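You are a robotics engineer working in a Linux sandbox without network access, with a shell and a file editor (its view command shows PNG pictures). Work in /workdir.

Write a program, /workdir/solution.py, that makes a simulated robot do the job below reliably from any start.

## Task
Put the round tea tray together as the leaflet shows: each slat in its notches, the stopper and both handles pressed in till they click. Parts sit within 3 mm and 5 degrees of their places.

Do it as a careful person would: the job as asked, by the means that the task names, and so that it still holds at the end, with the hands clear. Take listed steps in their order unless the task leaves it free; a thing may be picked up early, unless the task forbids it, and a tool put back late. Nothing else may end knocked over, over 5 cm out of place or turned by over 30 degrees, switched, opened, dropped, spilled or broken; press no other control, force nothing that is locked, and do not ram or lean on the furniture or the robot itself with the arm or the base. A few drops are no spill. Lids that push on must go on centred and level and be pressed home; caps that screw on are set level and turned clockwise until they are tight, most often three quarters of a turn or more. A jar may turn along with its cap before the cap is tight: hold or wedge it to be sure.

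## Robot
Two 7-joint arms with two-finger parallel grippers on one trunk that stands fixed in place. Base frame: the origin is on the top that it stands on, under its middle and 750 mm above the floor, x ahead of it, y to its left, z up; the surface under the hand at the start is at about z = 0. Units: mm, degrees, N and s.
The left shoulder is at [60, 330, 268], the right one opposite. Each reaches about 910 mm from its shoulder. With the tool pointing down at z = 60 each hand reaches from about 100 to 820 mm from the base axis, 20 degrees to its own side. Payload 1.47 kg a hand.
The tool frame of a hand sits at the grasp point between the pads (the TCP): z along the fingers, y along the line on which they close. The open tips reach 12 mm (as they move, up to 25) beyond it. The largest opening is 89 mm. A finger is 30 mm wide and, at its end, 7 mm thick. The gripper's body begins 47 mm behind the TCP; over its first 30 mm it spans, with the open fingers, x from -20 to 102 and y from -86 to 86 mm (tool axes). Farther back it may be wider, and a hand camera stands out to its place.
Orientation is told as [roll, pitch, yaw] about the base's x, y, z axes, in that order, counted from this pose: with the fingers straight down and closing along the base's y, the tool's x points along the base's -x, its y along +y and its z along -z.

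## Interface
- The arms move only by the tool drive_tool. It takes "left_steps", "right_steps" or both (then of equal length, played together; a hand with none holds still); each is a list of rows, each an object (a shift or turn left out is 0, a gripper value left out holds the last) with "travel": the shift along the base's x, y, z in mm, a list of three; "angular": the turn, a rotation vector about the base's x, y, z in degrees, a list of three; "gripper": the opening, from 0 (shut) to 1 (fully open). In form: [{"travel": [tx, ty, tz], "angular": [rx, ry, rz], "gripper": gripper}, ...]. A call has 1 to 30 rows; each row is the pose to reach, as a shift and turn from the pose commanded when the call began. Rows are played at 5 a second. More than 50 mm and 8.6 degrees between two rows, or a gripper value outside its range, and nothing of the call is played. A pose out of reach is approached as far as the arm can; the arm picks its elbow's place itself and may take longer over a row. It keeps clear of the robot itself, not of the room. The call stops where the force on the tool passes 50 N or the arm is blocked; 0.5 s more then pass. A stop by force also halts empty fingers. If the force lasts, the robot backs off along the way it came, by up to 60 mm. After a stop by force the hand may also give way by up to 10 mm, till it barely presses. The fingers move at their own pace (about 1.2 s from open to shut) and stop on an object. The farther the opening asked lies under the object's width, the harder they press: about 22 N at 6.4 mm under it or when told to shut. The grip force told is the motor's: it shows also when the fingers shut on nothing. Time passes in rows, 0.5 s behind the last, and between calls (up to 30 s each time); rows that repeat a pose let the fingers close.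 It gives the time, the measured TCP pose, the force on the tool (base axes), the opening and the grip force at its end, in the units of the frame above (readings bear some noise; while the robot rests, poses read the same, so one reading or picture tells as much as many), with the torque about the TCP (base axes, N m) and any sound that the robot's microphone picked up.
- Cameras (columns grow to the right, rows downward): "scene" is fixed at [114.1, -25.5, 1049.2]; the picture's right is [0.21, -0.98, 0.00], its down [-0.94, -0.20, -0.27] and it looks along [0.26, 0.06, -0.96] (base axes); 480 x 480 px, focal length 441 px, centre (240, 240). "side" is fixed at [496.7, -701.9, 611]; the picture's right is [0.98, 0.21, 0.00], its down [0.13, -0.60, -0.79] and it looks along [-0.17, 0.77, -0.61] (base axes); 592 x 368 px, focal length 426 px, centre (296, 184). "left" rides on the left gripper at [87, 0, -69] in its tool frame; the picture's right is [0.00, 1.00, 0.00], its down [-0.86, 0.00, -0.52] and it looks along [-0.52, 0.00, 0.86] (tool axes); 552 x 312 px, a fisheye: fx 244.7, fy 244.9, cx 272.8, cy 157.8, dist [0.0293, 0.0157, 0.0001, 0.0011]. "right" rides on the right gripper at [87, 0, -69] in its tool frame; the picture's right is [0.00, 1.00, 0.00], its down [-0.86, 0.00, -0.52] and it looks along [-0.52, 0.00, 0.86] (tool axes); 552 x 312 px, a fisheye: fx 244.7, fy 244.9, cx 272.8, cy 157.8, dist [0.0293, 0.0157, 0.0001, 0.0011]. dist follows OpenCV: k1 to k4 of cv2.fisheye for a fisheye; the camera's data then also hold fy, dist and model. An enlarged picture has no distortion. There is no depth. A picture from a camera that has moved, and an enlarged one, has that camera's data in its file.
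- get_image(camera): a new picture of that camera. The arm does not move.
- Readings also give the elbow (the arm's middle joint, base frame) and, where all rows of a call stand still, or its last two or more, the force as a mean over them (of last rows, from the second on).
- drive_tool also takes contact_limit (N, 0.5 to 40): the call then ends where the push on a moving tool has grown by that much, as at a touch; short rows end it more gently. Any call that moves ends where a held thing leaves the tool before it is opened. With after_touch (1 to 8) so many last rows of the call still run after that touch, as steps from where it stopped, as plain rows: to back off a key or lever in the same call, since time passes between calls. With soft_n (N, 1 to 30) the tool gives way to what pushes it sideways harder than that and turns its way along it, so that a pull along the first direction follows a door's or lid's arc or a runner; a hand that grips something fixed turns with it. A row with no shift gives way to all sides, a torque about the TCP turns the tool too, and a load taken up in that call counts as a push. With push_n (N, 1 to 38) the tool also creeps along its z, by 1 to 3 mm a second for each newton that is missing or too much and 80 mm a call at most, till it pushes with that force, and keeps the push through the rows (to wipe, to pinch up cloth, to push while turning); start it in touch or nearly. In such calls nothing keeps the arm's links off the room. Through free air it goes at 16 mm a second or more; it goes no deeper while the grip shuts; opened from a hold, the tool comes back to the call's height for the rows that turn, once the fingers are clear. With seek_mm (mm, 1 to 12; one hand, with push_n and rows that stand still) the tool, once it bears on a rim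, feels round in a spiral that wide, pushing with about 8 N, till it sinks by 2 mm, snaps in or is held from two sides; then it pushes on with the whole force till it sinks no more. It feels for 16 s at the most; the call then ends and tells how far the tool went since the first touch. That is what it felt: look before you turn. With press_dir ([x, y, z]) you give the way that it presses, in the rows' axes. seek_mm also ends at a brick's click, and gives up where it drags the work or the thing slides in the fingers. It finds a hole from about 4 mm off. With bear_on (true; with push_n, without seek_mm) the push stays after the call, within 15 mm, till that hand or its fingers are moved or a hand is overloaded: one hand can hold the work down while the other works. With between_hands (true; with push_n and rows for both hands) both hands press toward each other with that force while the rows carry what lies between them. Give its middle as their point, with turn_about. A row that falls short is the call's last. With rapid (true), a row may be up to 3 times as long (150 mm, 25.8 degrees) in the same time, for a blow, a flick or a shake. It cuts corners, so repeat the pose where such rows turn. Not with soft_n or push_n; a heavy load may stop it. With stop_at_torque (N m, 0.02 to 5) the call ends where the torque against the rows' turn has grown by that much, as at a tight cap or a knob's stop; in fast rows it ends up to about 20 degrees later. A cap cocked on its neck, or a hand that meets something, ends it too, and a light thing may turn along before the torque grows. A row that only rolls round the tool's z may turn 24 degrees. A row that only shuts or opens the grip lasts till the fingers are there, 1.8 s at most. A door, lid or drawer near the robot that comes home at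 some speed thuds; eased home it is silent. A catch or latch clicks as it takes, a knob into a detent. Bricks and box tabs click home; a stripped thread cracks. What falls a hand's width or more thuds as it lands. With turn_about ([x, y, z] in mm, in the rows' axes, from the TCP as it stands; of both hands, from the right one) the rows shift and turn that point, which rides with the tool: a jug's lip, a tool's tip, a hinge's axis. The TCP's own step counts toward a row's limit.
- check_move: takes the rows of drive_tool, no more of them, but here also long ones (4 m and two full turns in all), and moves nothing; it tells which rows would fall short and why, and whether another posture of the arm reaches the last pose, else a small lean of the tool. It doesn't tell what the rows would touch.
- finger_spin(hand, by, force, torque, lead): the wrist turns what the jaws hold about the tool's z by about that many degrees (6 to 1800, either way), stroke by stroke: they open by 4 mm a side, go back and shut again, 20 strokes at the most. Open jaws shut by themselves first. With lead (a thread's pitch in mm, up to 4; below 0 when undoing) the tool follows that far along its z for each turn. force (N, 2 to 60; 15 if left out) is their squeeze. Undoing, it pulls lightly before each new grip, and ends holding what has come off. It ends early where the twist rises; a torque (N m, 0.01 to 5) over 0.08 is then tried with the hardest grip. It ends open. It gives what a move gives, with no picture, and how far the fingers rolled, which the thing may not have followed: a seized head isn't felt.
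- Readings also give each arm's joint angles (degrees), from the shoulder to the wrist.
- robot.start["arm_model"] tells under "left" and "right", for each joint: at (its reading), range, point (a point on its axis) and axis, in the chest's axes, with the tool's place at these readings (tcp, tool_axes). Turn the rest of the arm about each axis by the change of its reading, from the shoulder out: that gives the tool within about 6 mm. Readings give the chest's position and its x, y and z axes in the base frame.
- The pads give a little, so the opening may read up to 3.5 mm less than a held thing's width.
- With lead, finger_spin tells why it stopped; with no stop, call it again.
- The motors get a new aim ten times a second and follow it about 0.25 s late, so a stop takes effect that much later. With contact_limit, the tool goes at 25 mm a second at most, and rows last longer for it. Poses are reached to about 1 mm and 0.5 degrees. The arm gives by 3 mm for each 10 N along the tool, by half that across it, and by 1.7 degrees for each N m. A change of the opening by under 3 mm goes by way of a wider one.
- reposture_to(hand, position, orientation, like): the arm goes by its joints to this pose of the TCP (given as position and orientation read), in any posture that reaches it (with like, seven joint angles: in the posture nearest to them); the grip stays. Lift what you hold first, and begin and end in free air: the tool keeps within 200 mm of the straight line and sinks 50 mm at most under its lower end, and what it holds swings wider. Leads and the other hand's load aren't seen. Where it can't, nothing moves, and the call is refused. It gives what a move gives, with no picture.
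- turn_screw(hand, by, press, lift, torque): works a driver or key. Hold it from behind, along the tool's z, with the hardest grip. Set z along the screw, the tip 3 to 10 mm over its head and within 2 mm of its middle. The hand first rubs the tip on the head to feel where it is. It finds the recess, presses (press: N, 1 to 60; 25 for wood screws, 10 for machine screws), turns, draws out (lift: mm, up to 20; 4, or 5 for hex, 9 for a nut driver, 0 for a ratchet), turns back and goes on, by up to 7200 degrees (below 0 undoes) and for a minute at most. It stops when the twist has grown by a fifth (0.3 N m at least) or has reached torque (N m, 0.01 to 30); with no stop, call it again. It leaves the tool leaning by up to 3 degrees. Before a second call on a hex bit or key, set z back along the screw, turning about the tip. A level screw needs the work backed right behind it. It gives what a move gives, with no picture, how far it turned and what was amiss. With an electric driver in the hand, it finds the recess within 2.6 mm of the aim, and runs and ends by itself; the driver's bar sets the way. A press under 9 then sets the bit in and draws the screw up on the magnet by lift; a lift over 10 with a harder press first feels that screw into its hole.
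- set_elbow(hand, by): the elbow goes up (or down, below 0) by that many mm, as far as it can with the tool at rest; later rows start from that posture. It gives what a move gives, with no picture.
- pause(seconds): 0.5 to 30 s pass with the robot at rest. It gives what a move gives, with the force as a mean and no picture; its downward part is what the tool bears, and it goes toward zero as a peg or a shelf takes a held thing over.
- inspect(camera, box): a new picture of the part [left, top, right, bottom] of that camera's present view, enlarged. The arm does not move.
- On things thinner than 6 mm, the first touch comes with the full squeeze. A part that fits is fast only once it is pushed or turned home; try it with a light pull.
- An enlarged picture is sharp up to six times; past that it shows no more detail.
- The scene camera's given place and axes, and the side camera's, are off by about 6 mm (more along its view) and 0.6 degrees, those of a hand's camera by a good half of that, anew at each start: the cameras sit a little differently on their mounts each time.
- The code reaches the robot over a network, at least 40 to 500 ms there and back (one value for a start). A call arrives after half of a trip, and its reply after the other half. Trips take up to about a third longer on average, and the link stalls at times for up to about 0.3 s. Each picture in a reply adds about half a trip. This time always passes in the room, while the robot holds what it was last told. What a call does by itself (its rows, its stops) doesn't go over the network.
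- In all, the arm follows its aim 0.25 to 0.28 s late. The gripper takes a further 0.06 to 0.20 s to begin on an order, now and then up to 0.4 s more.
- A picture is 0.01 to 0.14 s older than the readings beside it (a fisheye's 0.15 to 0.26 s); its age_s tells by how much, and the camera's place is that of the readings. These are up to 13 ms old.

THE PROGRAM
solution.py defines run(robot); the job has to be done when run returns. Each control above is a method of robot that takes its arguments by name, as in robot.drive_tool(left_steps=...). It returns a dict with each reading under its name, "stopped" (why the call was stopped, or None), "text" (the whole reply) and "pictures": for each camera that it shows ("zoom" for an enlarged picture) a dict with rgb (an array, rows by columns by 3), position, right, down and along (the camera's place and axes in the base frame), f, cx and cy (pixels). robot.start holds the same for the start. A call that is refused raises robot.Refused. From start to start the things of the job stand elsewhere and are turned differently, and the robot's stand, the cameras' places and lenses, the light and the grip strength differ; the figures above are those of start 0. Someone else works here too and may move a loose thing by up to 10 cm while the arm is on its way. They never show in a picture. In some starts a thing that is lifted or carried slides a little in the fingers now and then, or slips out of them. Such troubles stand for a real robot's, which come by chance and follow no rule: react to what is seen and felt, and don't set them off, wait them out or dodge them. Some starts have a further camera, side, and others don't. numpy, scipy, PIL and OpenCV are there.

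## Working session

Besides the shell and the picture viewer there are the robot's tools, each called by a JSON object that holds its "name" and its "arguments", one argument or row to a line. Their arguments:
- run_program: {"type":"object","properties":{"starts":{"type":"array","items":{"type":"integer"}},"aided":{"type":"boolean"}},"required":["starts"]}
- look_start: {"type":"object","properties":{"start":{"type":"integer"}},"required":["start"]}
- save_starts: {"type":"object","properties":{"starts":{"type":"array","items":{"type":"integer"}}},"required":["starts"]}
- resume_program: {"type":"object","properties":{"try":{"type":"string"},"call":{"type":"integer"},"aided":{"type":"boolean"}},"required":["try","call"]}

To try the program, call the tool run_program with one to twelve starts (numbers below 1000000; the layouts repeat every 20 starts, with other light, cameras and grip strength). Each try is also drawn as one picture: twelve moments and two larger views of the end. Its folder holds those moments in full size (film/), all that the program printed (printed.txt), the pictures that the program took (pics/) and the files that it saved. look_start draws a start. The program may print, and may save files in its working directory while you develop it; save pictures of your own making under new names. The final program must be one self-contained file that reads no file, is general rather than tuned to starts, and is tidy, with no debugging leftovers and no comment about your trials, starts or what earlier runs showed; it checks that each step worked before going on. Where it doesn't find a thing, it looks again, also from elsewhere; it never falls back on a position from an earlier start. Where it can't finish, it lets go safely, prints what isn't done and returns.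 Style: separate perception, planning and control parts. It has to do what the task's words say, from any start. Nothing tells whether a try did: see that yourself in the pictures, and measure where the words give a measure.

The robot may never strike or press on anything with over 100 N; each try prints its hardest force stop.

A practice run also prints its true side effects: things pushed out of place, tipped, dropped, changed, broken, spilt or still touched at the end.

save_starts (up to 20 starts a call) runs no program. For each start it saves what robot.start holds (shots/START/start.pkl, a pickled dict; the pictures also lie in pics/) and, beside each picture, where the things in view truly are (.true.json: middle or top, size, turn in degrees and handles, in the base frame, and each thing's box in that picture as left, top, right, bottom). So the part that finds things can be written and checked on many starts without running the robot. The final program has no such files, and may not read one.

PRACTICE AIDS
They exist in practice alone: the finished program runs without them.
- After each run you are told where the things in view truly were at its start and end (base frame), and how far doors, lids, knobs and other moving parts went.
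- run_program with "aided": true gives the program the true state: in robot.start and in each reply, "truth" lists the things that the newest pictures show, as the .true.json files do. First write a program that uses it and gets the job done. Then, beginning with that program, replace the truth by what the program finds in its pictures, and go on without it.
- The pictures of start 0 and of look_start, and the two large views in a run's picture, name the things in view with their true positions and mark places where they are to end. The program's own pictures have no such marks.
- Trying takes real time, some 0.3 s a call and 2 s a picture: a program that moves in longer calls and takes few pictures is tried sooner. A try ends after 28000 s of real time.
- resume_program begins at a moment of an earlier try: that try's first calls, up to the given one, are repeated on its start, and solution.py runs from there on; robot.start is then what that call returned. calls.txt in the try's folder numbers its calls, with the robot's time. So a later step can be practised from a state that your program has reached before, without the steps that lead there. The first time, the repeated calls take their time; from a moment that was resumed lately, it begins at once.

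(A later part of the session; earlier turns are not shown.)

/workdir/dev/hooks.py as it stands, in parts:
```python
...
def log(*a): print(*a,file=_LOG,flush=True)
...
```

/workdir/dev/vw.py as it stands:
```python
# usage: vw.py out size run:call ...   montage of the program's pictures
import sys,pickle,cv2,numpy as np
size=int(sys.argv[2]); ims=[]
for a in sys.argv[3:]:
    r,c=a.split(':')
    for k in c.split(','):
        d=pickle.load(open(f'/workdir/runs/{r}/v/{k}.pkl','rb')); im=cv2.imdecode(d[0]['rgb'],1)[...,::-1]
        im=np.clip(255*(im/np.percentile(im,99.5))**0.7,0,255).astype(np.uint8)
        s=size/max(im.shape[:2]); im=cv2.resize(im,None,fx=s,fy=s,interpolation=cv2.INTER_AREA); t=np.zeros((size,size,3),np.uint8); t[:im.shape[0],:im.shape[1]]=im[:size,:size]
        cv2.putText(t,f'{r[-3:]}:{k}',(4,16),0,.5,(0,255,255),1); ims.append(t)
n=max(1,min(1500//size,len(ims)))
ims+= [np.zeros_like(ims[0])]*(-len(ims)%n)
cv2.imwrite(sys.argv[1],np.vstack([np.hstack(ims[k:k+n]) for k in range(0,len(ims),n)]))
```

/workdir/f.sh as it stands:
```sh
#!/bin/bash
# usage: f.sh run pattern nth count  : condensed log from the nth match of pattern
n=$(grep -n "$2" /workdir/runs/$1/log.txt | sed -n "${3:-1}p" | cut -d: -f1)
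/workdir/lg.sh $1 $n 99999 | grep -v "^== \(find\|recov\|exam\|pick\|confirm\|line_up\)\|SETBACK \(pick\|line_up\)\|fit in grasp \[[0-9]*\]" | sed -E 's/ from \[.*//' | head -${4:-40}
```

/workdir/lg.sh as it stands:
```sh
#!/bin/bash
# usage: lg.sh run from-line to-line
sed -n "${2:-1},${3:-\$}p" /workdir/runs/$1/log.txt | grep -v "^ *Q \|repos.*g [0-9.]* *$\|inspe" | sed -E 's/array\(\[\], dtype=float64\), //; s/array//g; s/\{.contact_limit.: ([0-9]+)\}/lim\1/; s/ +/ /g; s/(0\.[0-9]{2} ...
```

View /tmp/a.png

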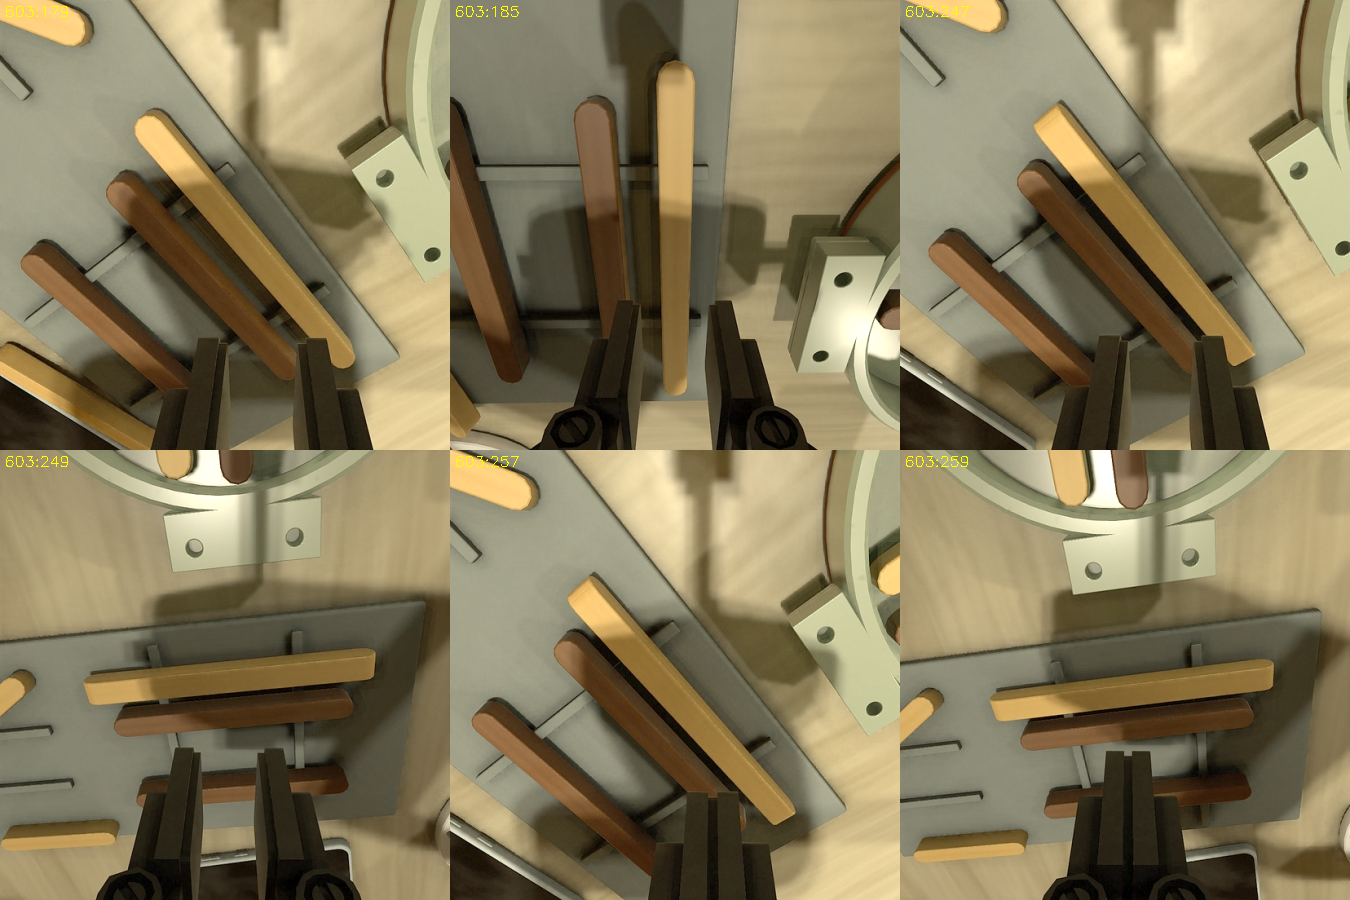

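```bash
cd /workdir && for r in runs/02[0-8]_start*; do n=$(basename $r); grep -n "^== slide\|^== drag" $r/log.txt | grep -c . | grep -v '^0' | sed "s/^/$n /"; done; python - <<'E'
import re,glob
for r in sorted(glob.glob('/workdir/runs/0[12]*_start*')):
    try: L=open(r+'/log.txt').read().split('\n')
    except: continue
    if '028_start603' in r: continue
    for i,l in enumerate(L):
        if 'push_n' in l and 'seek' not in l:
            a=next(x for x in L[i::-1] if x.startswith(('== drag','== slide')))
            b=next((x for x in L[i:] if 'measure_part' in x or 'measure_fitted' in x),'')
            print(r[-12:],a[3:60].split('[real')[0],'|',re.search(r'array\(\[.*?\]',l).group(0)[6:],'|',re.sub(r' +',' ',b)[:110])
E
```

```text
021_start306 7
021_start311 3
021_start312 11
021_start317 1
023_start402 5
023_start406 1
023_start412 5
026_start503 18
026_start508 2
026_start512 78
026_start517 1
028_start603 24
028_start612 22
028_start614 1
028_start619 4
021_start306 drag bearer[300.1 -39.8   4.8]   | [  0.1, -18. ,  -0. ] |  measure_part [123, 125] bearer [300.7 -42.4 5.1] yaw -0.2 pitch 0.3 roll -90.4 s 0.85 l 715 1.8s
021_start306 drag bearer[300.6 -42.6   4.9]   | [ -0., -18.,  -0.] |  measure_part [162, 164] bearer [301.4 -42.5 4.9] yaw -0.2 pitch 0.1 roll -90.6 s 0.85 l 692 1.9s
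021_start306 drag bearer[301.3 -42.7   5.1]   | [ -0., -18.,  -0.] |  measure_part [198, 200] bearer [ 207.3 -238.5 12.2] yaw 178.4 pitch -0.1 roll 0.4 s 0.75 l 689 1.8s
021_start306 drag bearer[302.  -45.7   4.9]   | [ -0.3, -18. ,  -0. ] |  measure_part [257, 259] bearer [302.8 -45.7 5.1] yaw -1.0 pitch 0.1 roll -90.3 s 0.85 l 669 1.6s
021_start306 drag bearer[302.7 -45.8   4.9]   | [ -0.3, -18. ,  -0. ] |  measure_part [293, 295] bearer [303.4 -45.7 5.1] yaw -1.0 pitch 0.1 roll -90.0 s 0.86 l 692 1.7s
021_start306 drag bearer[303.4 -45.9   5. ]   | [ -0.3, -18. ,  -0. ] |  measure_part [329, 331] bearer [303.6 -45.9 4.9] yaw -1.0 pitch 0.0 roll -90.3 s 0.86 l 659 1.3s
021_start306 drag bearer[303.6 -46.    4.9]   | [ -0.3, -18. ,  -0. ] | 
021_start311 drag short dark slat[344.5   0.2  36.4]   | [18. ,  0.3, -0. ] |  measure_part [552, 554] short dark slat [345.5 1. 37.9] yaw 89.5 pitch -0.8 roll 93.3 s 0.54 l 515 0.3s
021_start311 drag short dark slat[345.6   0.4  36.5]   | [-18. ,   0.1,   0. ] |  measure_part [590, 592] short dark slat [345.8 0.1 36.6] yaw 89.7 pitch -0.4 roll -25.5 s 0.74 l 455 0.3s
021_start311 drag short dark slat[345.8   0.1  36.6]   | [18. , -0.1, -0. ] |  measure_part [601, 603] short dark slat [348.4 1.1 35.6] yaw 90.5 pitch 0.5 roll -1.7 s 0.69 l 525 0.2s
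023_start402 drag short pale slat[368.3  -0.4  36.3]   | [-18. ,  -0.4,   0. ] |  measure_part [303, 305] short pale slat [368. -0.5 35.7] yaw 91.0 pitch -0.8 roll -2.4 s 0.67 l 406 0.3s
023_start402 drag short pale slat[368.   -0.5  35.7]   | [18. ,  0.3, -0. ] |  measure_part [313, 315] short pale slat [370.5 -0.8 36.3] yaw 89.7 pitch 0.6 roll 18.0 s 0.67 l 386 0.3s
023_start402 drag short pale slat[370.5  -0.8  36.3]   | [-18. ,   0.1,   0. ] |  measure_part [323, 325] short pale slat [367.5 0.4 37.1] yaw 90.7 pitch -1.2 roll -13.5 s 0.75 l 420 0.3s
023_start402 drag short pale slat[367.5   0.4  37.1]   | [18. ,  0.2, -0. ] |  measure_part [335, 337] short pale slat [372. -0.3 41.1] yaw 88.9 pitch -8.1 roll -6.2 s 0.59 l 394 0.3s
023_start402 drag short pale slat[370.5  -0.5  35.9]   | [-18.,   0.,   0.] |  measure_part [360, 362] short pale slat [368.9 0.6 35.8] yaw 90.8 pitch -0.8 roll -1.5 s 0.65 l 404 0.2s
023_start406 drag bearer[300.2 -39.9   5.2]   | [-0.1, 18. ,  0. ] |  measure_part [125, 127] bearer [299.5 -23.7 4.9] yaw -0.0 pitch -0.2 roll -92.6 s 0.74 l 605 1.6s
026_start503 slide short pale slat[274.3 -26.8  37.7]    | [18. , -0.7, -0. ] |  measure_part [430, 432] short pale slat [277.6 -36.1 38.2] yaw 88.4 pitch 2.3 roll -1.2 s 0.61 l 264 0.1s
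026_start503 slide short pale slat[277.6 -36.1  38.2]    | [18. , -0.5, -0. ] |  measure_part [440, 442] short pale slat [277.9 -35.8 38.7] yaw 88.9 pitch 2.3 roll -1.7 s 0.59 l 268 0.1s
026_start503 slide short pale slat[277.9 -35.8  38.7]    | [18. , -0.3, -0. ] |  measure_part [450, 452] short pale slat [279.3 -36.1 37.5] yaw 90.5 pitch 2.2 roll -3.4 s 0.58 l 224 0.1s
026_start503 slide short pale slat[279.3 -36.1  37.5]    | [18. ,  0.2, -0. ] |  measure_part [460, 462] short pale slat [278.3 -36.5 37.3] yaw 89.9 pitch 2.1 roll -3.3 s 0.59 l 191 0.1s
026_start503 slide short pale slat[278.3 -36.5  37.3]    | [18., -0., -0.] |  measure_part [470, 472] short pale slat [278.6 -36.2 38.1] yaw 89.7 pitch 1.8 roll -3.6 s 0.58 l 227 0.1s
026_start503 slide short pale slat[278.6 -36.2  38.1]    | [18. , -0.1, -0. ] |  measure_part [480, 482] short pale slat [278.8 -36.3 38.1] yaw 90.0 pitch 1.6 roll -3.9 s 0.61 l 229 0.1s
026_start503 slide short pale slat[278.8 -36.3  38.1]    | [18.,  0., -0.] |  measure_part [490, 492] short pale slat [278.8 -36.2 38.2] yaw 89.7 pitch 2.1 roll -3.9 s 0.59 l 233 0.1s
026_start503 slide short pale slat[278.8 -36.2  38.2]    | [18. , -0.1, -0. ] |  measure_part [500, 502] short pale slat [278.8 -36.3 38. ] yaw 89.7 pitch 2.0 roll -2.0 s 0.58 l 233 0.1s
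026_start503 slide short pale slat[278.8 -36.3  38. ]    | [18. , -0.1, -0. ] | 
026_start508 slide short dark slat[345.5  -0.9  37.6]    | [2. , 1.2, 0. ] |  measure_fitted [353, 355, 358] longest dark slat [300.1 -0.2 35.7] yaw 89.5 pitch 0.3 roll -0.0 s 0.72 l 509 
026_start508 slide long pale slat[322.7   1.5  37.8]    | [ 1.7, -1.3,  0. ] |  measure_fitted [369, 371, 374] longest dark slat [300.3 0. 35.8] yaw 89.3 pitch 0.2 roll -0.1 s 0.69 l 508 0.
026_start517 slide short pale slat[372.5 -48.9  38.2]    | [-1.6, -1.2, -0. ] |  measure_fitted [415, 417, 419] longest dark slat [303.2 -49.7 35.2] yaw 89.8 pitch 0.1 roll -0.0 s 0.78 l 440
028_start614 slide short pale slat[322.9  48.5  38.4]    | [-1.7,  1.3, -0. ] |  measure_fitted [388, 390, 393] longest dark slat [253.6 49.9 36. ] yaw 88.9 pitch 0.0 roll -0.0 s 0.73 l 390 
028_start619 slide stopper[323.7 -66.9  19.5]    | [ 0., 18.,  0.] |  measure_part [142, 144] stopper [322.1 -67.2 19.4] yaw 119.9 pitch 78.6 roll -149.5 s 0.88 l 73 0.2s
028_start619 slide stopper[322.1 -67.2  19.4]    | [12.7, 12.7,  0. ] |  measure_part [152, 154] stopper [325.5 -57.4 19.4] yaw 126.7 pitch 78.8 roll -152.8 s 0.87 l 72 0.2sgrep: runs/020_start217/log.txt: No such file or directory
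grep: runs/022_start0/log.txt: No such file or directory
grep: runs/024_start412/log.txt: No such file or directory
grep: runs/025_start412/log.txt: No such file or directory
grep: runs/027_start508/log.txt: No such file or directory
```

```bash
cd /workdir && grep -n "SETBACK\|== fill\|TEXT\|pop\|thud" runs/028_start613/log.txt | cut -c1-220 | head -60
```

```text
106:== fill stopper[ 0.  0. 15.] [real 152 cpu 11]
160:== fill bearer[ 0.  26.3 22. ] [real 230 cpu 12]
213:== fill bearer[  0.  -26.3  22. ] [real 317 cpu 14]
289:== fill longest dark slat[ 0.  0. 35.] [real 446 cpu 17]
349:== fill long pale slat[23.  0. 35.] [real 525 cpu 19]
421:== fill long pale slat[-23.   0.  35.] [real 628 cpu 22]
471:== fill short dark slat[46.  0. 35.] [real 694 cpu 23]
519:== fill short dark slat[-46.   0.  35.] [real 759 cpu 24]
584:== fill short pale slat[69.  0. 35.] [real 827 cpu 26]
645:== fill short pale slat[-69.   0.  35.] [real 889 cpu 28]
751:== fill handle[  0.  106.1  55.3] [real 1020 cpu 33]
817:== fill handle[   0.  -106.1   55.3] [real 1105 cpu 35]
850:      TEXT stops so far: 1, the hardest at 55 N | stopped (right hand): the force on the tool passed its limit at 55 N (the readings are from after the stop); the commanded pose is now the measured one
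868:   SETBACK insert Setback it met something above its place
1042:   SETBACK line_up Misheld it could not be lined up with its place
1177:   SETBACK find_part Lost it was not found
1288:   SETBACK find_part Lost it was not found
```

View /workdir/runs/028_start613/film.png

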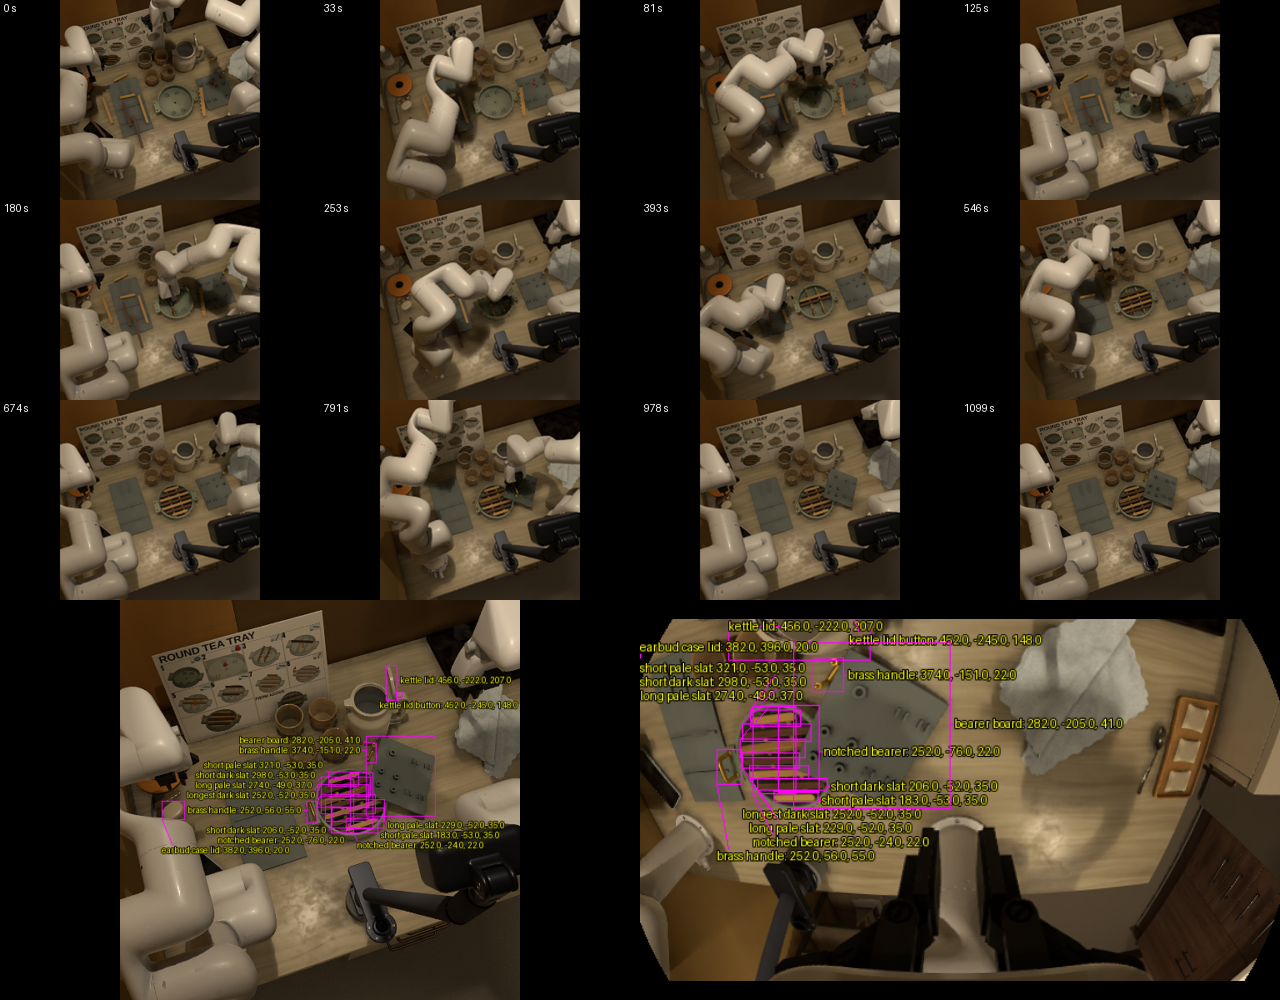

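```bash
cd /workdir && ./lg.sh 028_start613 817 870; grep -n "inspe" runs/028_start613/log.txt | awk -F: '$1>817 && $1<870' | cut -c1-60
```

```text
== fill handle[0. -106.1 55.3]
== find_part
 m_part [426, 428] handle [327.8 -358.9 27.8] yaw 128.2 pitch 13.6 roll -0.0 s 0.83 l 177
== pick handle[327.8 -358.9 27.8] handle[0. -106.1 55.3]
 #429 r (2, 0.19) -> [327.6, -359.4, 124.5] F [0.3, 0.3, -0.8] o 17.3 
 #431 check r (3, [-6.5, 8.3, -43.7]) -> [342.5, -377.8, 94.1] F [-1.2, 0.7, 0.1] o 17.3 {'every row is in reach': ''}
== grasp right T [336.1 -369.5 49.8] yaw -51.8 pitch -13.6 roll -180.0 grip (8, 0.0, [-8., 0., 24.6]) handle[327.8 -358.9 27.8]
 fit in grasp [432] handle [327.5 -358.7 27.9] yaw 128.1 pitch 13.6 roll -0.4 s 0.85 l 188 from [327.8 -358.9 27.8] yaw 128.2 pitch 13.6 roll -0.0
 fit in grasp [426, 428, 432] handle [327.7 -358.8 27.7] yaw 128.2 pitch 13.6 roll -0.3 s 0.83 l 181 from [327.8 -358.9 27.8] yaw 128.2 pitch 13.6 roll -0.0
 #433 r (5, [-4.6, 5.8, -30.2]) lim5 -> [338.2, -371.8, 63.5] F [-0.1, 0.2, 0.2] o 17.3 
 #434 r (11, [-2., 2.6, -13.6]) lim3 -> [336.7, -369.4, 49.4] F [-0.4, -0.3, -0.5] o 17.3 
 #435 r (2, 0.0) -> [336.7, -369.5, 49.5] F [0.4, -0.1, -0.9] o 8.4 
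 #436 r (9, [0., 0., 62.7]) lim8 -> [335.5, -369.6, 112.6] F [0.4, 0.0, -2.6] o 8.4 
== line_up right handle[0. -106.1 55.3]
 #439 repos r -> [280.9, -137.4, 233.4] F [1.6, 1.3, 8.8] o 8.4 stopped : the force on the tool passed its limit at 55 N (the readings are from after the stop) {'stops so far': '1, the harde
 TEXT stops so far: 1, the hardest at 55 N | stopped (right hand): the force on the tool passed its limit at 55 N (the readings are from after the stop); the commanded pose is now the measur
 #440 repos r -> [245.4, -156.6, 112.7] F [0.1, -2.2, 6.3] o 8.4 {'stops so far': '1, the hardest at 55 N'}
== examine right
 m_held [441] handle [243.3 -157. 92.9] yaw 1.4 pitch -22.9 roll -0.1 s 0.48 l 95
 check_held [] handle [248.6 -156.8 88.3] yaw 0.8 pitch 0.2 roll -0.4 s 0.30 l 92
 #442 repos l -> [386.9, -70.7, 353.8] F [0.8, 0.6, -0.3] o 22.9 {'stops so far': '1, the hardest at 55 N'}
 #443 repos l -> [323.3, -69.5, 213.8] F [0.5, -0.4, 0.4] o 22.9 {'stops so far': '1, the hardest at 55 N'}
 m_held [441, 444] handle [249.7 -156.7 81.2] yaw -0.9 pitch -22.6 roll -3.0 s 0.64 l 107
 held [-4.2 0. 31.5] yaw -178.7 pitch 22.9 roll 177.4 8
 m_tub [441] [250.7 -49.9 -0.] yaw 0.7 pitch 0.0 roll 0.0 s 0.44 l 150
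== insert right handle[0. -106.1 55.3] [236.2 -157.6 82.6] yaw -178.9 pitch -22.9 roll 177.8
 #445 r (5, [-8., -1.4, 2.9]) -> [236.1, -156.3, 113.2] F [-0.8, -0.6, 0.0] o 8.4 {'stops so far': '1, the hardest at 55 N'}
 #446 r (5, [0., 0., -18.3]) lim4 -> [236.2, -156.6, 112.3] F [0.6, 0.6, -0.4] o 8.4 row 2 : TOUCH {'stops so far': '1, the hardest at 55 N'}
 SETBACK insert Setback it met something above its place
== recover
 #447 r (2, [0., 0., 1.]) lim8 -> [237.2, -156.9, 113.2] F [-0.4, 0.0, -0.1] o 8.4 {'stops so far': '1, the hardest at 55 N'}
825:  #426 t=724 inspe r  {'box': [203, 68, 363, 228]}  
828:  #428 t=726 inspe r  {'box': [207, 68, 327, 226]}  
836:  #432 t=731 inspe r  {'box': [228, 90, 323, 249]}  
853:  #441 t=751 inspe r  {'box': [120, 0, 432, 312]}  
861:  #444 t=756 inspe l  {'box': [232, 88, 317, 182]}  
```

```bash
cd /workdir && python dev/vw.py /tmp/a.png 450 028_start613:426,428,432 ; grep -h "lim8\|contact_limit': 8" runs/028_start6*/log.txt | grep -c . ; python - <<'E'
import re,glob
# force after the lift of every part
import collections
F=collections.defaultdict(list)
for r in sorted(glob.glob('/workdir/runs/02[368]_start*')):
    L=open(r+'/log.txt').read().split('\n')
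    for i,l in enumerate(L):
        if l.startswith('== grasp'):
            kind=re.search(r'(slat|bearer|handle|stopper)',l).group(1); last=None
            for x in L[i+1:]:
                if x.startswith('=='): break
                if "'contact_limit': 8" in x: last=x
            if last: F[kind].append((float(re.search(r'F \[.*?, .*?, (.*?)\]',last).group(1)),r[-12:]))
for k,v in F.items(): print(k,len(v),sorted(v)[:6],sum(x[0] for x in v)/len(v))
E
```

```text
225
stopper 49 [(-1.0, '028_start619'), (-0.9, '028_start619'), (-0.5, '026_start500'), (-0.5, '026_start501'), (-0.4, '023_start402'), (-0.4, '023_start411')] 0.04285714285714286
bearer 67 [(-3.5, '026_start514'), (-2.8, '028_start614'), (-1.9, '023_start414'), (-1.5, '026_start508'), (-1.0, '023_start415'), (-1.0, '028_start616')] -0.28507462686567164
slat 223 [(-1.7, '023_start414'), (-1.6, '026_start505'), (-1.3, '023_start411'), (-1.2, '026_start504'), (-1.2, '026_start514'), (-1.2, '028_start610')] -0.18654708520179372
handle 68 [(-2.6, '028_start613'), (-1.5, '026_start519'), (-1.4, '026_start508'), (-1.3, '026_start512'), (-1.3, '026_start512'), (-1.2, '023_start416')] -0.3205882352941177
```

View /tmp/a.png

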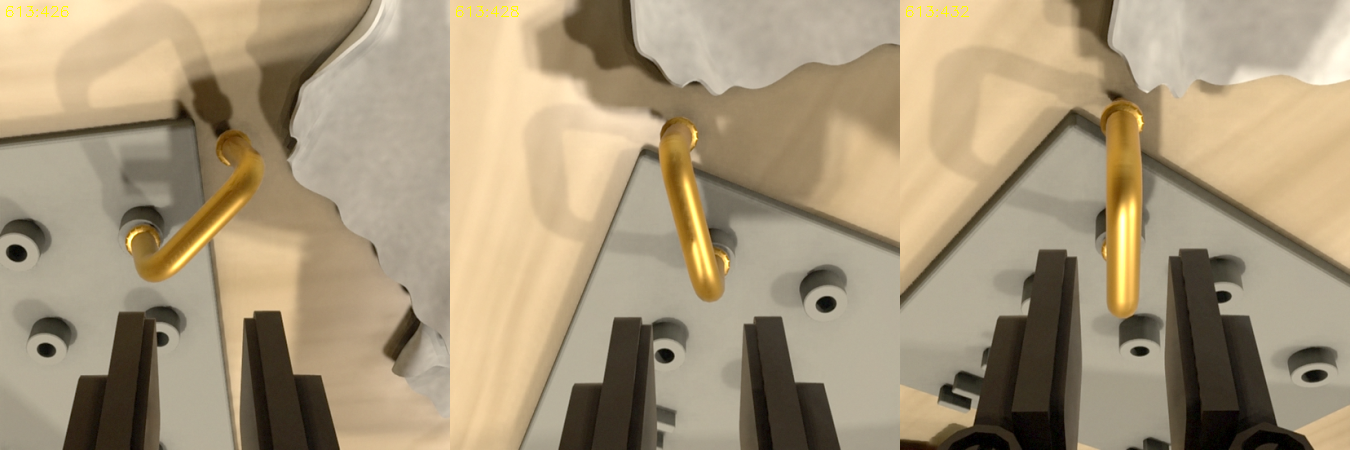

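```bash
cd /workdir && ./f.sh 028_start614 "== fill bearer" 2 50; ./f.sh 028_start614 "== fill bearer" 1 16
```

```text
== fill bearer[0. -26.3 22.]
 m_part [137, 139] bearer [251.3 -152.5 20.1] yaw 2.9 pitch 0.0 roll -0.5 s 0.77 l 588
 #140 r (2, 0.19) -> [269.5, -161.8, 157.5] F [0.2, -0.2, -0.5] o 17.1 
 #142 check r (4, [0.1, -0.4, -46.3]) -> [251.5, -151.9, 89.3] F [0.4, 0.3, -0.4] o 17.1 {'every row is in reach': ''}
== grasp right T [251.2 -152.3 42.6] yaw 2.9 pitch 0.0 roll 179.5 grip (8, 0.0, [0., 0., 22.6]) bearer[251.3 -152.5 20.1]
 fit in grasp [137, 139, 143] bearer [251.2 -152.6 20.] yaw 2.9 pitch 0.1 roll -0.6 s 0.67 l 609
 #144 r (5, [-0., -0.4, -32.4]) lim5 -> [251.3, -152.4, 57.0] F [0.0, -0.1, -0.1] o 17.1 
 #145 r (11, [0., -0.1, -14.]) lim3 -> [251.2, -152.6, 42.4] F [-0.2, -0.2, -0.4] o 17.1 
 #146 r (2, 0.0) -> [251.3, -152.5, 42.5] F [-0.6, 0.8, 0.2] o 7.9 
 #147 r (8, [0., 0., 9.]) lim8 -> [251.2, -152.5, 51.6] F [0.2, -0.8, 0.5] o 7.9 
 #148 r (7, [0., 0., 47.]) lim8 -> [250.9, -152.2, 99.1] F [-1.3, -0.4, -0.7] o 7.9 
 m_held [150] bearer [251.8 23.7 76.7] yaw -0.4 pitch 1.9 roll -1.0 s 0.75 l 312
 check_held [] bearer [252. 23.8 75.6] yaw -0.4 pitch -0.2 roll 0.2 s 0.70 l 292
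 held [-0.1 0. 22.5] yaw 0.2 pitch -0.0 roll 180.0 8
 m_tub [150] [251.9 49.6 0.2] yaw -0.2 pitch 0.0 roll -0.0 s 0.79 l 567
== insert right bearer[0. -26.3 22.] [251.8 23.3 44.7] yaw 0.1 pitch 0.0 roll 180.0
 #151 r (2, [-0., -0., -0.4]) -> [252.3, 23.2, 98.3] F [1.1, -0.5, -0.3] o 7.9 
 #152 r (8, [0., 0., -37.4]) lim4 -> [251.9, 23.5, 60.6] F [-0.3, -0.4, 0.1] o 7.9 
 #153 r (22, [0., 0., -20.]) lim6 -> [251.7, 23.6, 44.2] F [0.4, -0.5, 0.9] o 7.9 row 21 : TOUCH 
 #154 r (2, 0.18) -> [251.7, 23.5, 44.1] F [0.0, 0.0, 0.4] o 17.2 
 #155 r (6, [-0., 0., 25.]) lim6 -> [251.7, 23.7, 69.4] F [0.3, 0.1, 0.8] o 17.2 
 #156 r (3, [0., 0., 35.]) -> [251.9, 22.7, 103.6] F [0.2, 0.3, -0.4] o 17.2 
 m_tub [157, 159] [251.9 49.8 0.1] yaw -0.2 pitch 0.0 roll -0.0 s 0.80 l 576
 m_tub [157, 159] [251.9 49.8 0.1] yaw -0.2 pitch 0.0 roll -0.0 s 0.80 l 576
 m_fitted [157, 159] bearer [251.1 23.6 22.5] yaw -0.5 pitch -0.1 roll -0.0 s 0.63 l 756
== fill longest dark slat[0. 0. 35.]
 m_part [162, 164] longest dark slat [475.9 282.8 7.7] yaw 88.5 pitch 0.0 roll 7.6 s 0.65 l 588
 #165 l (2, 0.24) -> [484.1, 264.4, 144.8] F [-0.2, -0.4, -0.1] o 22.4 
 #167 check l (4, [-7.8, 0.2, -58.7]) -> [487.3, 283.2, 91.3] F [-0.1, 0.2, 0.4] o 22.4 {'every row is in reach': ''}
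== grasp left T [479.2 282.7 32.2] yaw -91.5 pitch -0.0 roll 172.4 grip (13, 0.0, [0., 0., 24.7]) longest dark slat[475.9 282.8 7.7]
 fit in grasp [162, 164, 168] longest dark slat [476.2 282.8 7.] yaw 88.7 pitch -0.3 roll 8.2 s 0.66 l 567
 #169 l (6, [-5.7, 0.2, -44.4]) lim5 -> [480.5, 283.3, 46.4] F [0.1, -0.2, 0.5] o 22.4 
 #170 l (11, [-1.8, 0.1, -13.9]) lim3 -> [479.7, 283.2, 33.0] F [-0.2, -0.5, 0.4] o 22.4 
 #171 l (2, 0.0) -> [479.7, 283.3, 33.1] F [0.9, 0.4, 0.4] o 13.2 
 #172 l (8, [0., 0., 9.]) lim8 -> [479.3, 283.1, 41.7] F [0.0, 0.4, -0.6] o 13.2 
 #173 l (8, [0., 0., 55.]) lim8 -> [479.4, 282.9, 97.3] F [0.1, -0.4, 0.5] o 13.2 
 m_held [176] longest dark slat [251.8 49.8 68.3] yaw 88.5 pitch -1.7 roll 0.4 s 0.84 l 280
 check_held [] longest dark slat [251.9 49.7 71.3] yaw 88.4 pitch -0.0 roll 0.2 s 0.84 l 245
 held [0.7 0.1 25.3] yaw -179.9 pitch -0.0 roll -180.0 13
 m_tub [176] [251.7 49.8 0.1] yaw -0.1 pitch 0.0 roll -0.0 s 0.95 l 297
== insert left longest dark slat[0. 0. 35.] [251.8 50.5 60.4] yaw -91.4 pitch 0.0 roll -180.0
 #177 l (2, [-0., 0.1, 0.3]) -> [252.1, 50.5, 96.5] F [-0.5, -0.1, -0.2] o 13.2 
 #178 l (6, [0., 0., -26.2]) lim4 -> [252.5, 50.1, 69.5] F [-0.3, 0.3, -0.2] o 13.2 
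 #179 l (16, [0., 0., -14.]) lim6 -> [252.4, 50.3, 62.0] F [0.0, -0.3, 0.3] o 13.2 row 12 : TOUCH 
 #180 l (2, 0.18) -> [252.4, 50.3, 62.0] F [0.8, -0.1, -0.1] o 17.3 
 #181 l (6, [-0., 0., 25.]) lim6 -> [252.0, 50.1, 87.2] F [-0.2, -0.8, 0.6] o 17.3 
 #182 l (3, [0., 0., 35.]) -> [251.9, 50.3, 122.4] F [0.4, 0.6, -0.8] o 17.3 
 m_tub [183, 185] [251.8 49.8 0.1] yaw 0.0 pitch 0.0 roll -0.0 s 0.86 l 540
 m_tub [183, 185] [251.8 49.8 0.1] yaw 0.0 pitch 0.0 roll -0.0 s 0.86 l 540
 m_fitted [183, 185] longest dark slat [253.2 49.3 35.5] yaw 88.6 pitch 0.1 roll -0.0 s 0.83 l 561
== fill bearer[0. 26.3 22.]
 m_part [90, 92] bearer [266.7 -111.4 20.5] yaw 7.4 pitch -0.5 roll 0.9 s 0.75 l 595
 #93 r (2, 0.19) -> [284.7, -115.7, 156.7] F [-0.1, 0.0, 0.4] o 16.2 
 #95 check r (4, [-0.5, 0.6, -46.1]) -> [267.0, -112.6, 89.3] F [-0.2, -0.4, -0.6] o 16.2 {'every row is in reach': ''}
== grasp right T [267. -111.7 43.1] yaw 7.4 pitch -0.5 roll -179.1 grip (8, 0.0, [0., 0., 22.6]) bearer[266.7 -111.4 20.5]
 fit in grasp [90, 92, 96] bearer [266.7 -111.5 20.5] yaw 7.4 pitch -0.5 roll 1.0 s 0.71 l 615
 #97 r (5, [-0.4, 0.4, -32.1]) lim5 -> [267.0, -112.3, 56.8] F [-0.7, -0.4, 0.0] o 16.2 
 #98 r (11, [-0.2, 0.2, -14.]) lim3 -> [266.6, -111.0, 43.6] F [-1.5, 0.1, 0.3] o 16.2 
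 #99 r (2, 0.0) -> [266.6, -111.2, 43.5] F [-0.1, -0.9, -0.3] o 8.0 
 #100 r (8, [0., 0., 9.]) lim8 -> [266.5, -111.8, 51.2] F [-0.3, -0.3, -2.8] o 8.0 
 #101 pause r {'seconds': 1.5} -> [266.5, -111.8, 51.3] F [1.4, -0.3, -2.6] o 8.0 
== work_free right [266.9 -111.8 43.] yaw 7.4 pitch -0.5 roll -179.1
 #102 r (6, [0., 0., -9.]) lim4 -> [267.1, -111.6, 44.2] F [0.1, -0.4, -0.3] o 8.0 row 6 : TOUCH 
 #103 r (10, [6.5, 0.8, 10.7]) -> [273.9, -110.7, 54.5] F [-0.7, 0.3, -0.7] o 8.0 
 #104 r (3, [0.5, -2.8, -0.]) -> [273.6, -114.5, 54.5] F [-0.7, -1.2, -2.1] o 8.0 
 #105 r (5, [-0.8, 5.6, 0.]) -> [273.9, -108.2, 54.3] F [0.0, -0.9, -2.1] o 8.0 
```

```bash
cd /workdir && python - <<'E'
import re,glob
import numpy as np
for r in sorted(glob.glob('/workdir/runs/028_start*')):
    L=open(r+'/log.txt').read().split('\n')
    Q=[l for l in L if l.startswith('      Q')]
    big=[l for l in Q if float(re.search(r'dev (\d+)',l).group(1))>8]
    slow=[]
    for l in Q:
        a,b=[np.array(x.split(),float) for x in re.findall(r'\[(.*?)\]',l)[:2]]
        took,cpu=map(float,re.search(r'took ([\d.]+) cpu ([\d.]+)',l).groups())
        d=np.abs(a-b).max()
        if took-cpu>1.8+d/28: slow.append((d,took,cpu,l))
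    print(r[-3:],len(Q),len(big),len(slow),sum('REFUSED' in l for l in L),sum('pop' in l for l in L))
    for l in big[:3]: print('   B',l[6:190])
    for s in slow[:3]: print('   S',s[3][6:170])
E
```

```text
601 3 0 0 0 0
603 119 3 0 0 0
   B Q r [  62  -15   -2  137    5   59 -112] [ 71  -1   0 123  -8  64 -40] dev 10 [ 61  -1  10 124  -8  64 -41] took 2.4 cpu 0.1 other [  0 -45   0 136   0  89   0]
   B Q l [ 50  -1  -1 124   8  64  41] [ 71  -1   0 124  -8  64 -40] dev 11 [ 59  -1  11 124  -8  64 -41] took 2.5 cpu 0.1 other [  0 -45   0 136   0  89   0]
   B Q l [ 36 -31   1 169   2  41  36] [ 57  -2   0 143   0  39 -33] dev 68 [ 36 -30   1 169   2  41  34] took 1.1 cpu 0.1 other [  0 -45   0 136   0  89   0]
604 137 6 1 0 0
   B Q r [  53  -10    1  132    6   59 -113] [ 64   4   0 118  -8  65 -41] dev 10 [ 55   4  10 118  -9  65 -40] took 2.6 cpu 0.1 other [  0 -45   0 136   0  89   0]
   B Q l [  14  -11   -1  149   57   64 -133] [ 54  -2   0 125   0  57   0] dev 17 [ 37  -2  17 125   1  58  -1] took 3.8 cpu 0.1 other [  0 -45   0 136   0  89   0]
   B Q l [ 37  -2  17 125   1  58  -1] [ 44   4   0 118   8  65  41] dev 12 [ 32   4  12 118   7  65  42] took 2.1 cpu 0.1 other [  0 -45   0 136   0  89   0]
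   S Q r [51 30  1 80  6 99 12] [45 22  1 93 12 92 22] dev 1  took 2.4 cpu 0.1 other [ 65   5  -2 133  -8  56 -22]
608 148 13 0 0 0
   B Q r [  54  -10    0  133    6   59 -112] [ 64   4   0 119  -8  65 -41] dev 9 [ 55   4   9 119  -8  65 -40] took 2.3 cpu 0.1 other [  0 -45   0 136   0  89   0]
   B Q l [  14  -11   -1  150   57   65 -133] [ 54  -3   0 125   0  57   0] dev 15 [ 39  -2  15 125   1  58  -1] took 3.4 cpu 0.1 other [  0 -45   0 136   0  89   0]
   B Q l [ 39  -2  15 125   1  58  -1] [ 44   4   0 118   8  65  41] dev 11 [ 33   4  11 118   7  65  42] took 1.7 cpu 0.1 other [  0 -45   0 136   0  89   0]
610 121 8 0 0 0
   B Q l [  14  -11   -1  149   57   65 -133] [ 54  -2   0 125   0  57   0] dev 17 [ 37  -3  17 125   1  57  -1] took 3.5 cpu 0.1 other [  0 -45   0 136   0  89   0]
   B Q l [ 37  -3  17 125   1  57  -1] [ 44   4   0 118   8  65  41] dev 12 [ 31   4  12 118   7  65  42] took 1.8 cpu 0.1 other [  0 -45   0 136   0  89   0]
   B Q l [ 31   4  12 118   7  65  42] [ 64   4   0 118  -8  65 -41] dev 13 [ 52   4  13 118  -9  65 -40] took 2.5 cpu 0.1 other [  0 -45   0 136   0  89   0]
611 3 0 0 0 0
612 270 6 0 0 0
   B Q r [ 45 -30   2 167 -12  48  55] [  96  -43  -50  162   33   30 -145] dev 19 [  88  -46  -38  170   27   18 -127] took 4.2 cpu 0.1 other [  0 -45   0 136   0  89   0]
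   B Q r [53 29  2 82 12 96 24] [ 56   5 -12  99  21  58  37] dev 9 [48  5 -4 99 21 58 38] took 2.5 cpu 0.2 other [ 37 -18  26 158  19  41 137]
   B Q l [ -6  -2  22 147  26  18 -45] [  5  -2  11 132  12  41  19] dev 13 [ -7  -2  23 132  13  42  18] took 2.2 cpu 0.1 other [  0 -45   0 136   0  89   0]
613 264 5 0 0 0
   B Q l [  25   -9   -1  147   59   63 -132] [ 63   1   0 122   0  58   0] dev 14 [ 50   1  14 121   0  58   0] took 4.1 cpu 0.1 other [  0 -45   0 136   0  89   0]
   B Q l [ 17   9   1 129   3  44 -60] [ 36   2   0 124   1  55 -47] dev 9 [ 27   2  10 124   1  55 -46] took 1.5 cpu 0.1 other [  0 -45   0 136   0  89   0]
   B Q l [ 51   6   4 129   2  45 -36] [ 66  -2   0 128   0  54 -57] dev 10 [ 56  -2  10 128   1  54 -58] took 1.6 cpu 0.0 other [  0 -45   0 136   0  89   0]
614 186 3 0 0 0
   B Q r [  61   -7    3  129    6   59 -113] [ 73   7   0 115  -8  66 -41] dev 9 [ 64   7   9 115  -9  66 -41] took 3.0 cpu 0.1 other [  0 -45   0 136   0  89   0]
   B Q r [56 28  2 84 12 96 24] [ 59   4 -12 100  21  58  37] dev 9 [ 50   4  -4 100  20  58  38] took 3.1 cpu 0.1 other [ 65 -19   1 160   1  39 -26]
   B Q l [ 57  -1   8 134   0  47  65] [ 70  -5   0 132 -12  64 -39] dev 11 [ 60  -5  10 132 -11  64 -40] took 3.1 cpu 0.0 other [  0 -45   0 136   0  89   0]
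616 134 8 3 0 0
   B Q r [  53  -10    1  132    6   59 -112] [ 64   4   0 118  -8  65 -41] dev 9 [ 55   4   9 118  -8  65 -41] took 3.2 cpu 0.1 other [  0 -45   0 136   0  89   0]
   B Q l [  14  -11   -1  150   57   64 -133] [ 54  -2   0 125   0  57   0] dev 13 [ 40  -3  13 125   1  57  -1] took 4.4 cpu 0.1 other [  0 -45   0 136   0  89   0]
   B Q l [ 40  -3  13 125   1  57  -1] [ 44   4   0 118   8  65  41] dev 9 [ 35   4   9 118   7  65  42] took 2.6 cpu 0.1 other [  0 -45   0 136   0  89   0]
   S Q l [  6 -37  31 134   3  56  34] [  0 -46   0 150   0  41   0] dev 0  took 3.2 cpu 0.1 other [  0 -45   0 136   0  89   0]
   S Q r [ 33  40   0  65  13 102  26] [ 18  -4   6 101   1  99  26] dev 4  took 3.5 cpu 0.1 other [ 41   3   5 133   0  41 -43]
   S Q r [ 40   7   1 118  12  66  41] [40  2  1 99 11 90 45] dev 1  took 3.6 cpu 0.6 other [  0 -45   0 136   0  89   0]
618 132 7 0 0 0
   B Q l [  24   -8    1  147   59   64 -132] [ 63   1   0 122   0  58   0] dev 17 [ 46   1  17 122   0  58   0] took 3.7 cpu 0.1 other [  0 -45   0 136   0  89   0]
   B Q l [ 15 -32  24 168  19  44  22] [ 63   4   0 136   0  40 -28] dev 9 [ 54   4   9 136  -1  40 -28] took 2.0 cpu 0.1 other [  0 -45   0 136   0  89   0]
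   B Q l [ 53   1  10 135   0  44 -29] [ 60  -2   0 128   0  54  57] dev 11 [ 50  -2  10 128   0  54  56] took 2.9 cpu 0.1 other [  0 -45   0 136   0  89   0]
619 177 10 1 0 0
   B Q r [  53  -10    1  133    5   59 -112] [ 64   4   0 119  -8  65 -41] dev 9 [ 55   3   9 119  -8  65 -41] took 2.6 cpu 0.1 other [  0 -45   0 136   0  89   0]
   B Q l [  14  -11    0  149   57   65 -133] [ 54  -2   0 125   0  57   0] dev 16 [ 38  -2  16 125   1  57  -1] took 3.8 cpu 0.1 other [  0 -45   0 136   0  89   0]
   B Q l [ 38  -2  16 125   1  57  -1] [ 44   4   0 118   8  65  41] dev 12 [ 32   4  12 118   7  65  42] took 2.0 cpu 0.1 other [  0 -45   0 136   0  89   0]
   S Q r [ 40   7   1 118  12  66  42] [ 40   3   1 111  11  77  44] dev 1  took 3.0 cpu 0.7 other [  0 -45   0 136   0  89   0]
```

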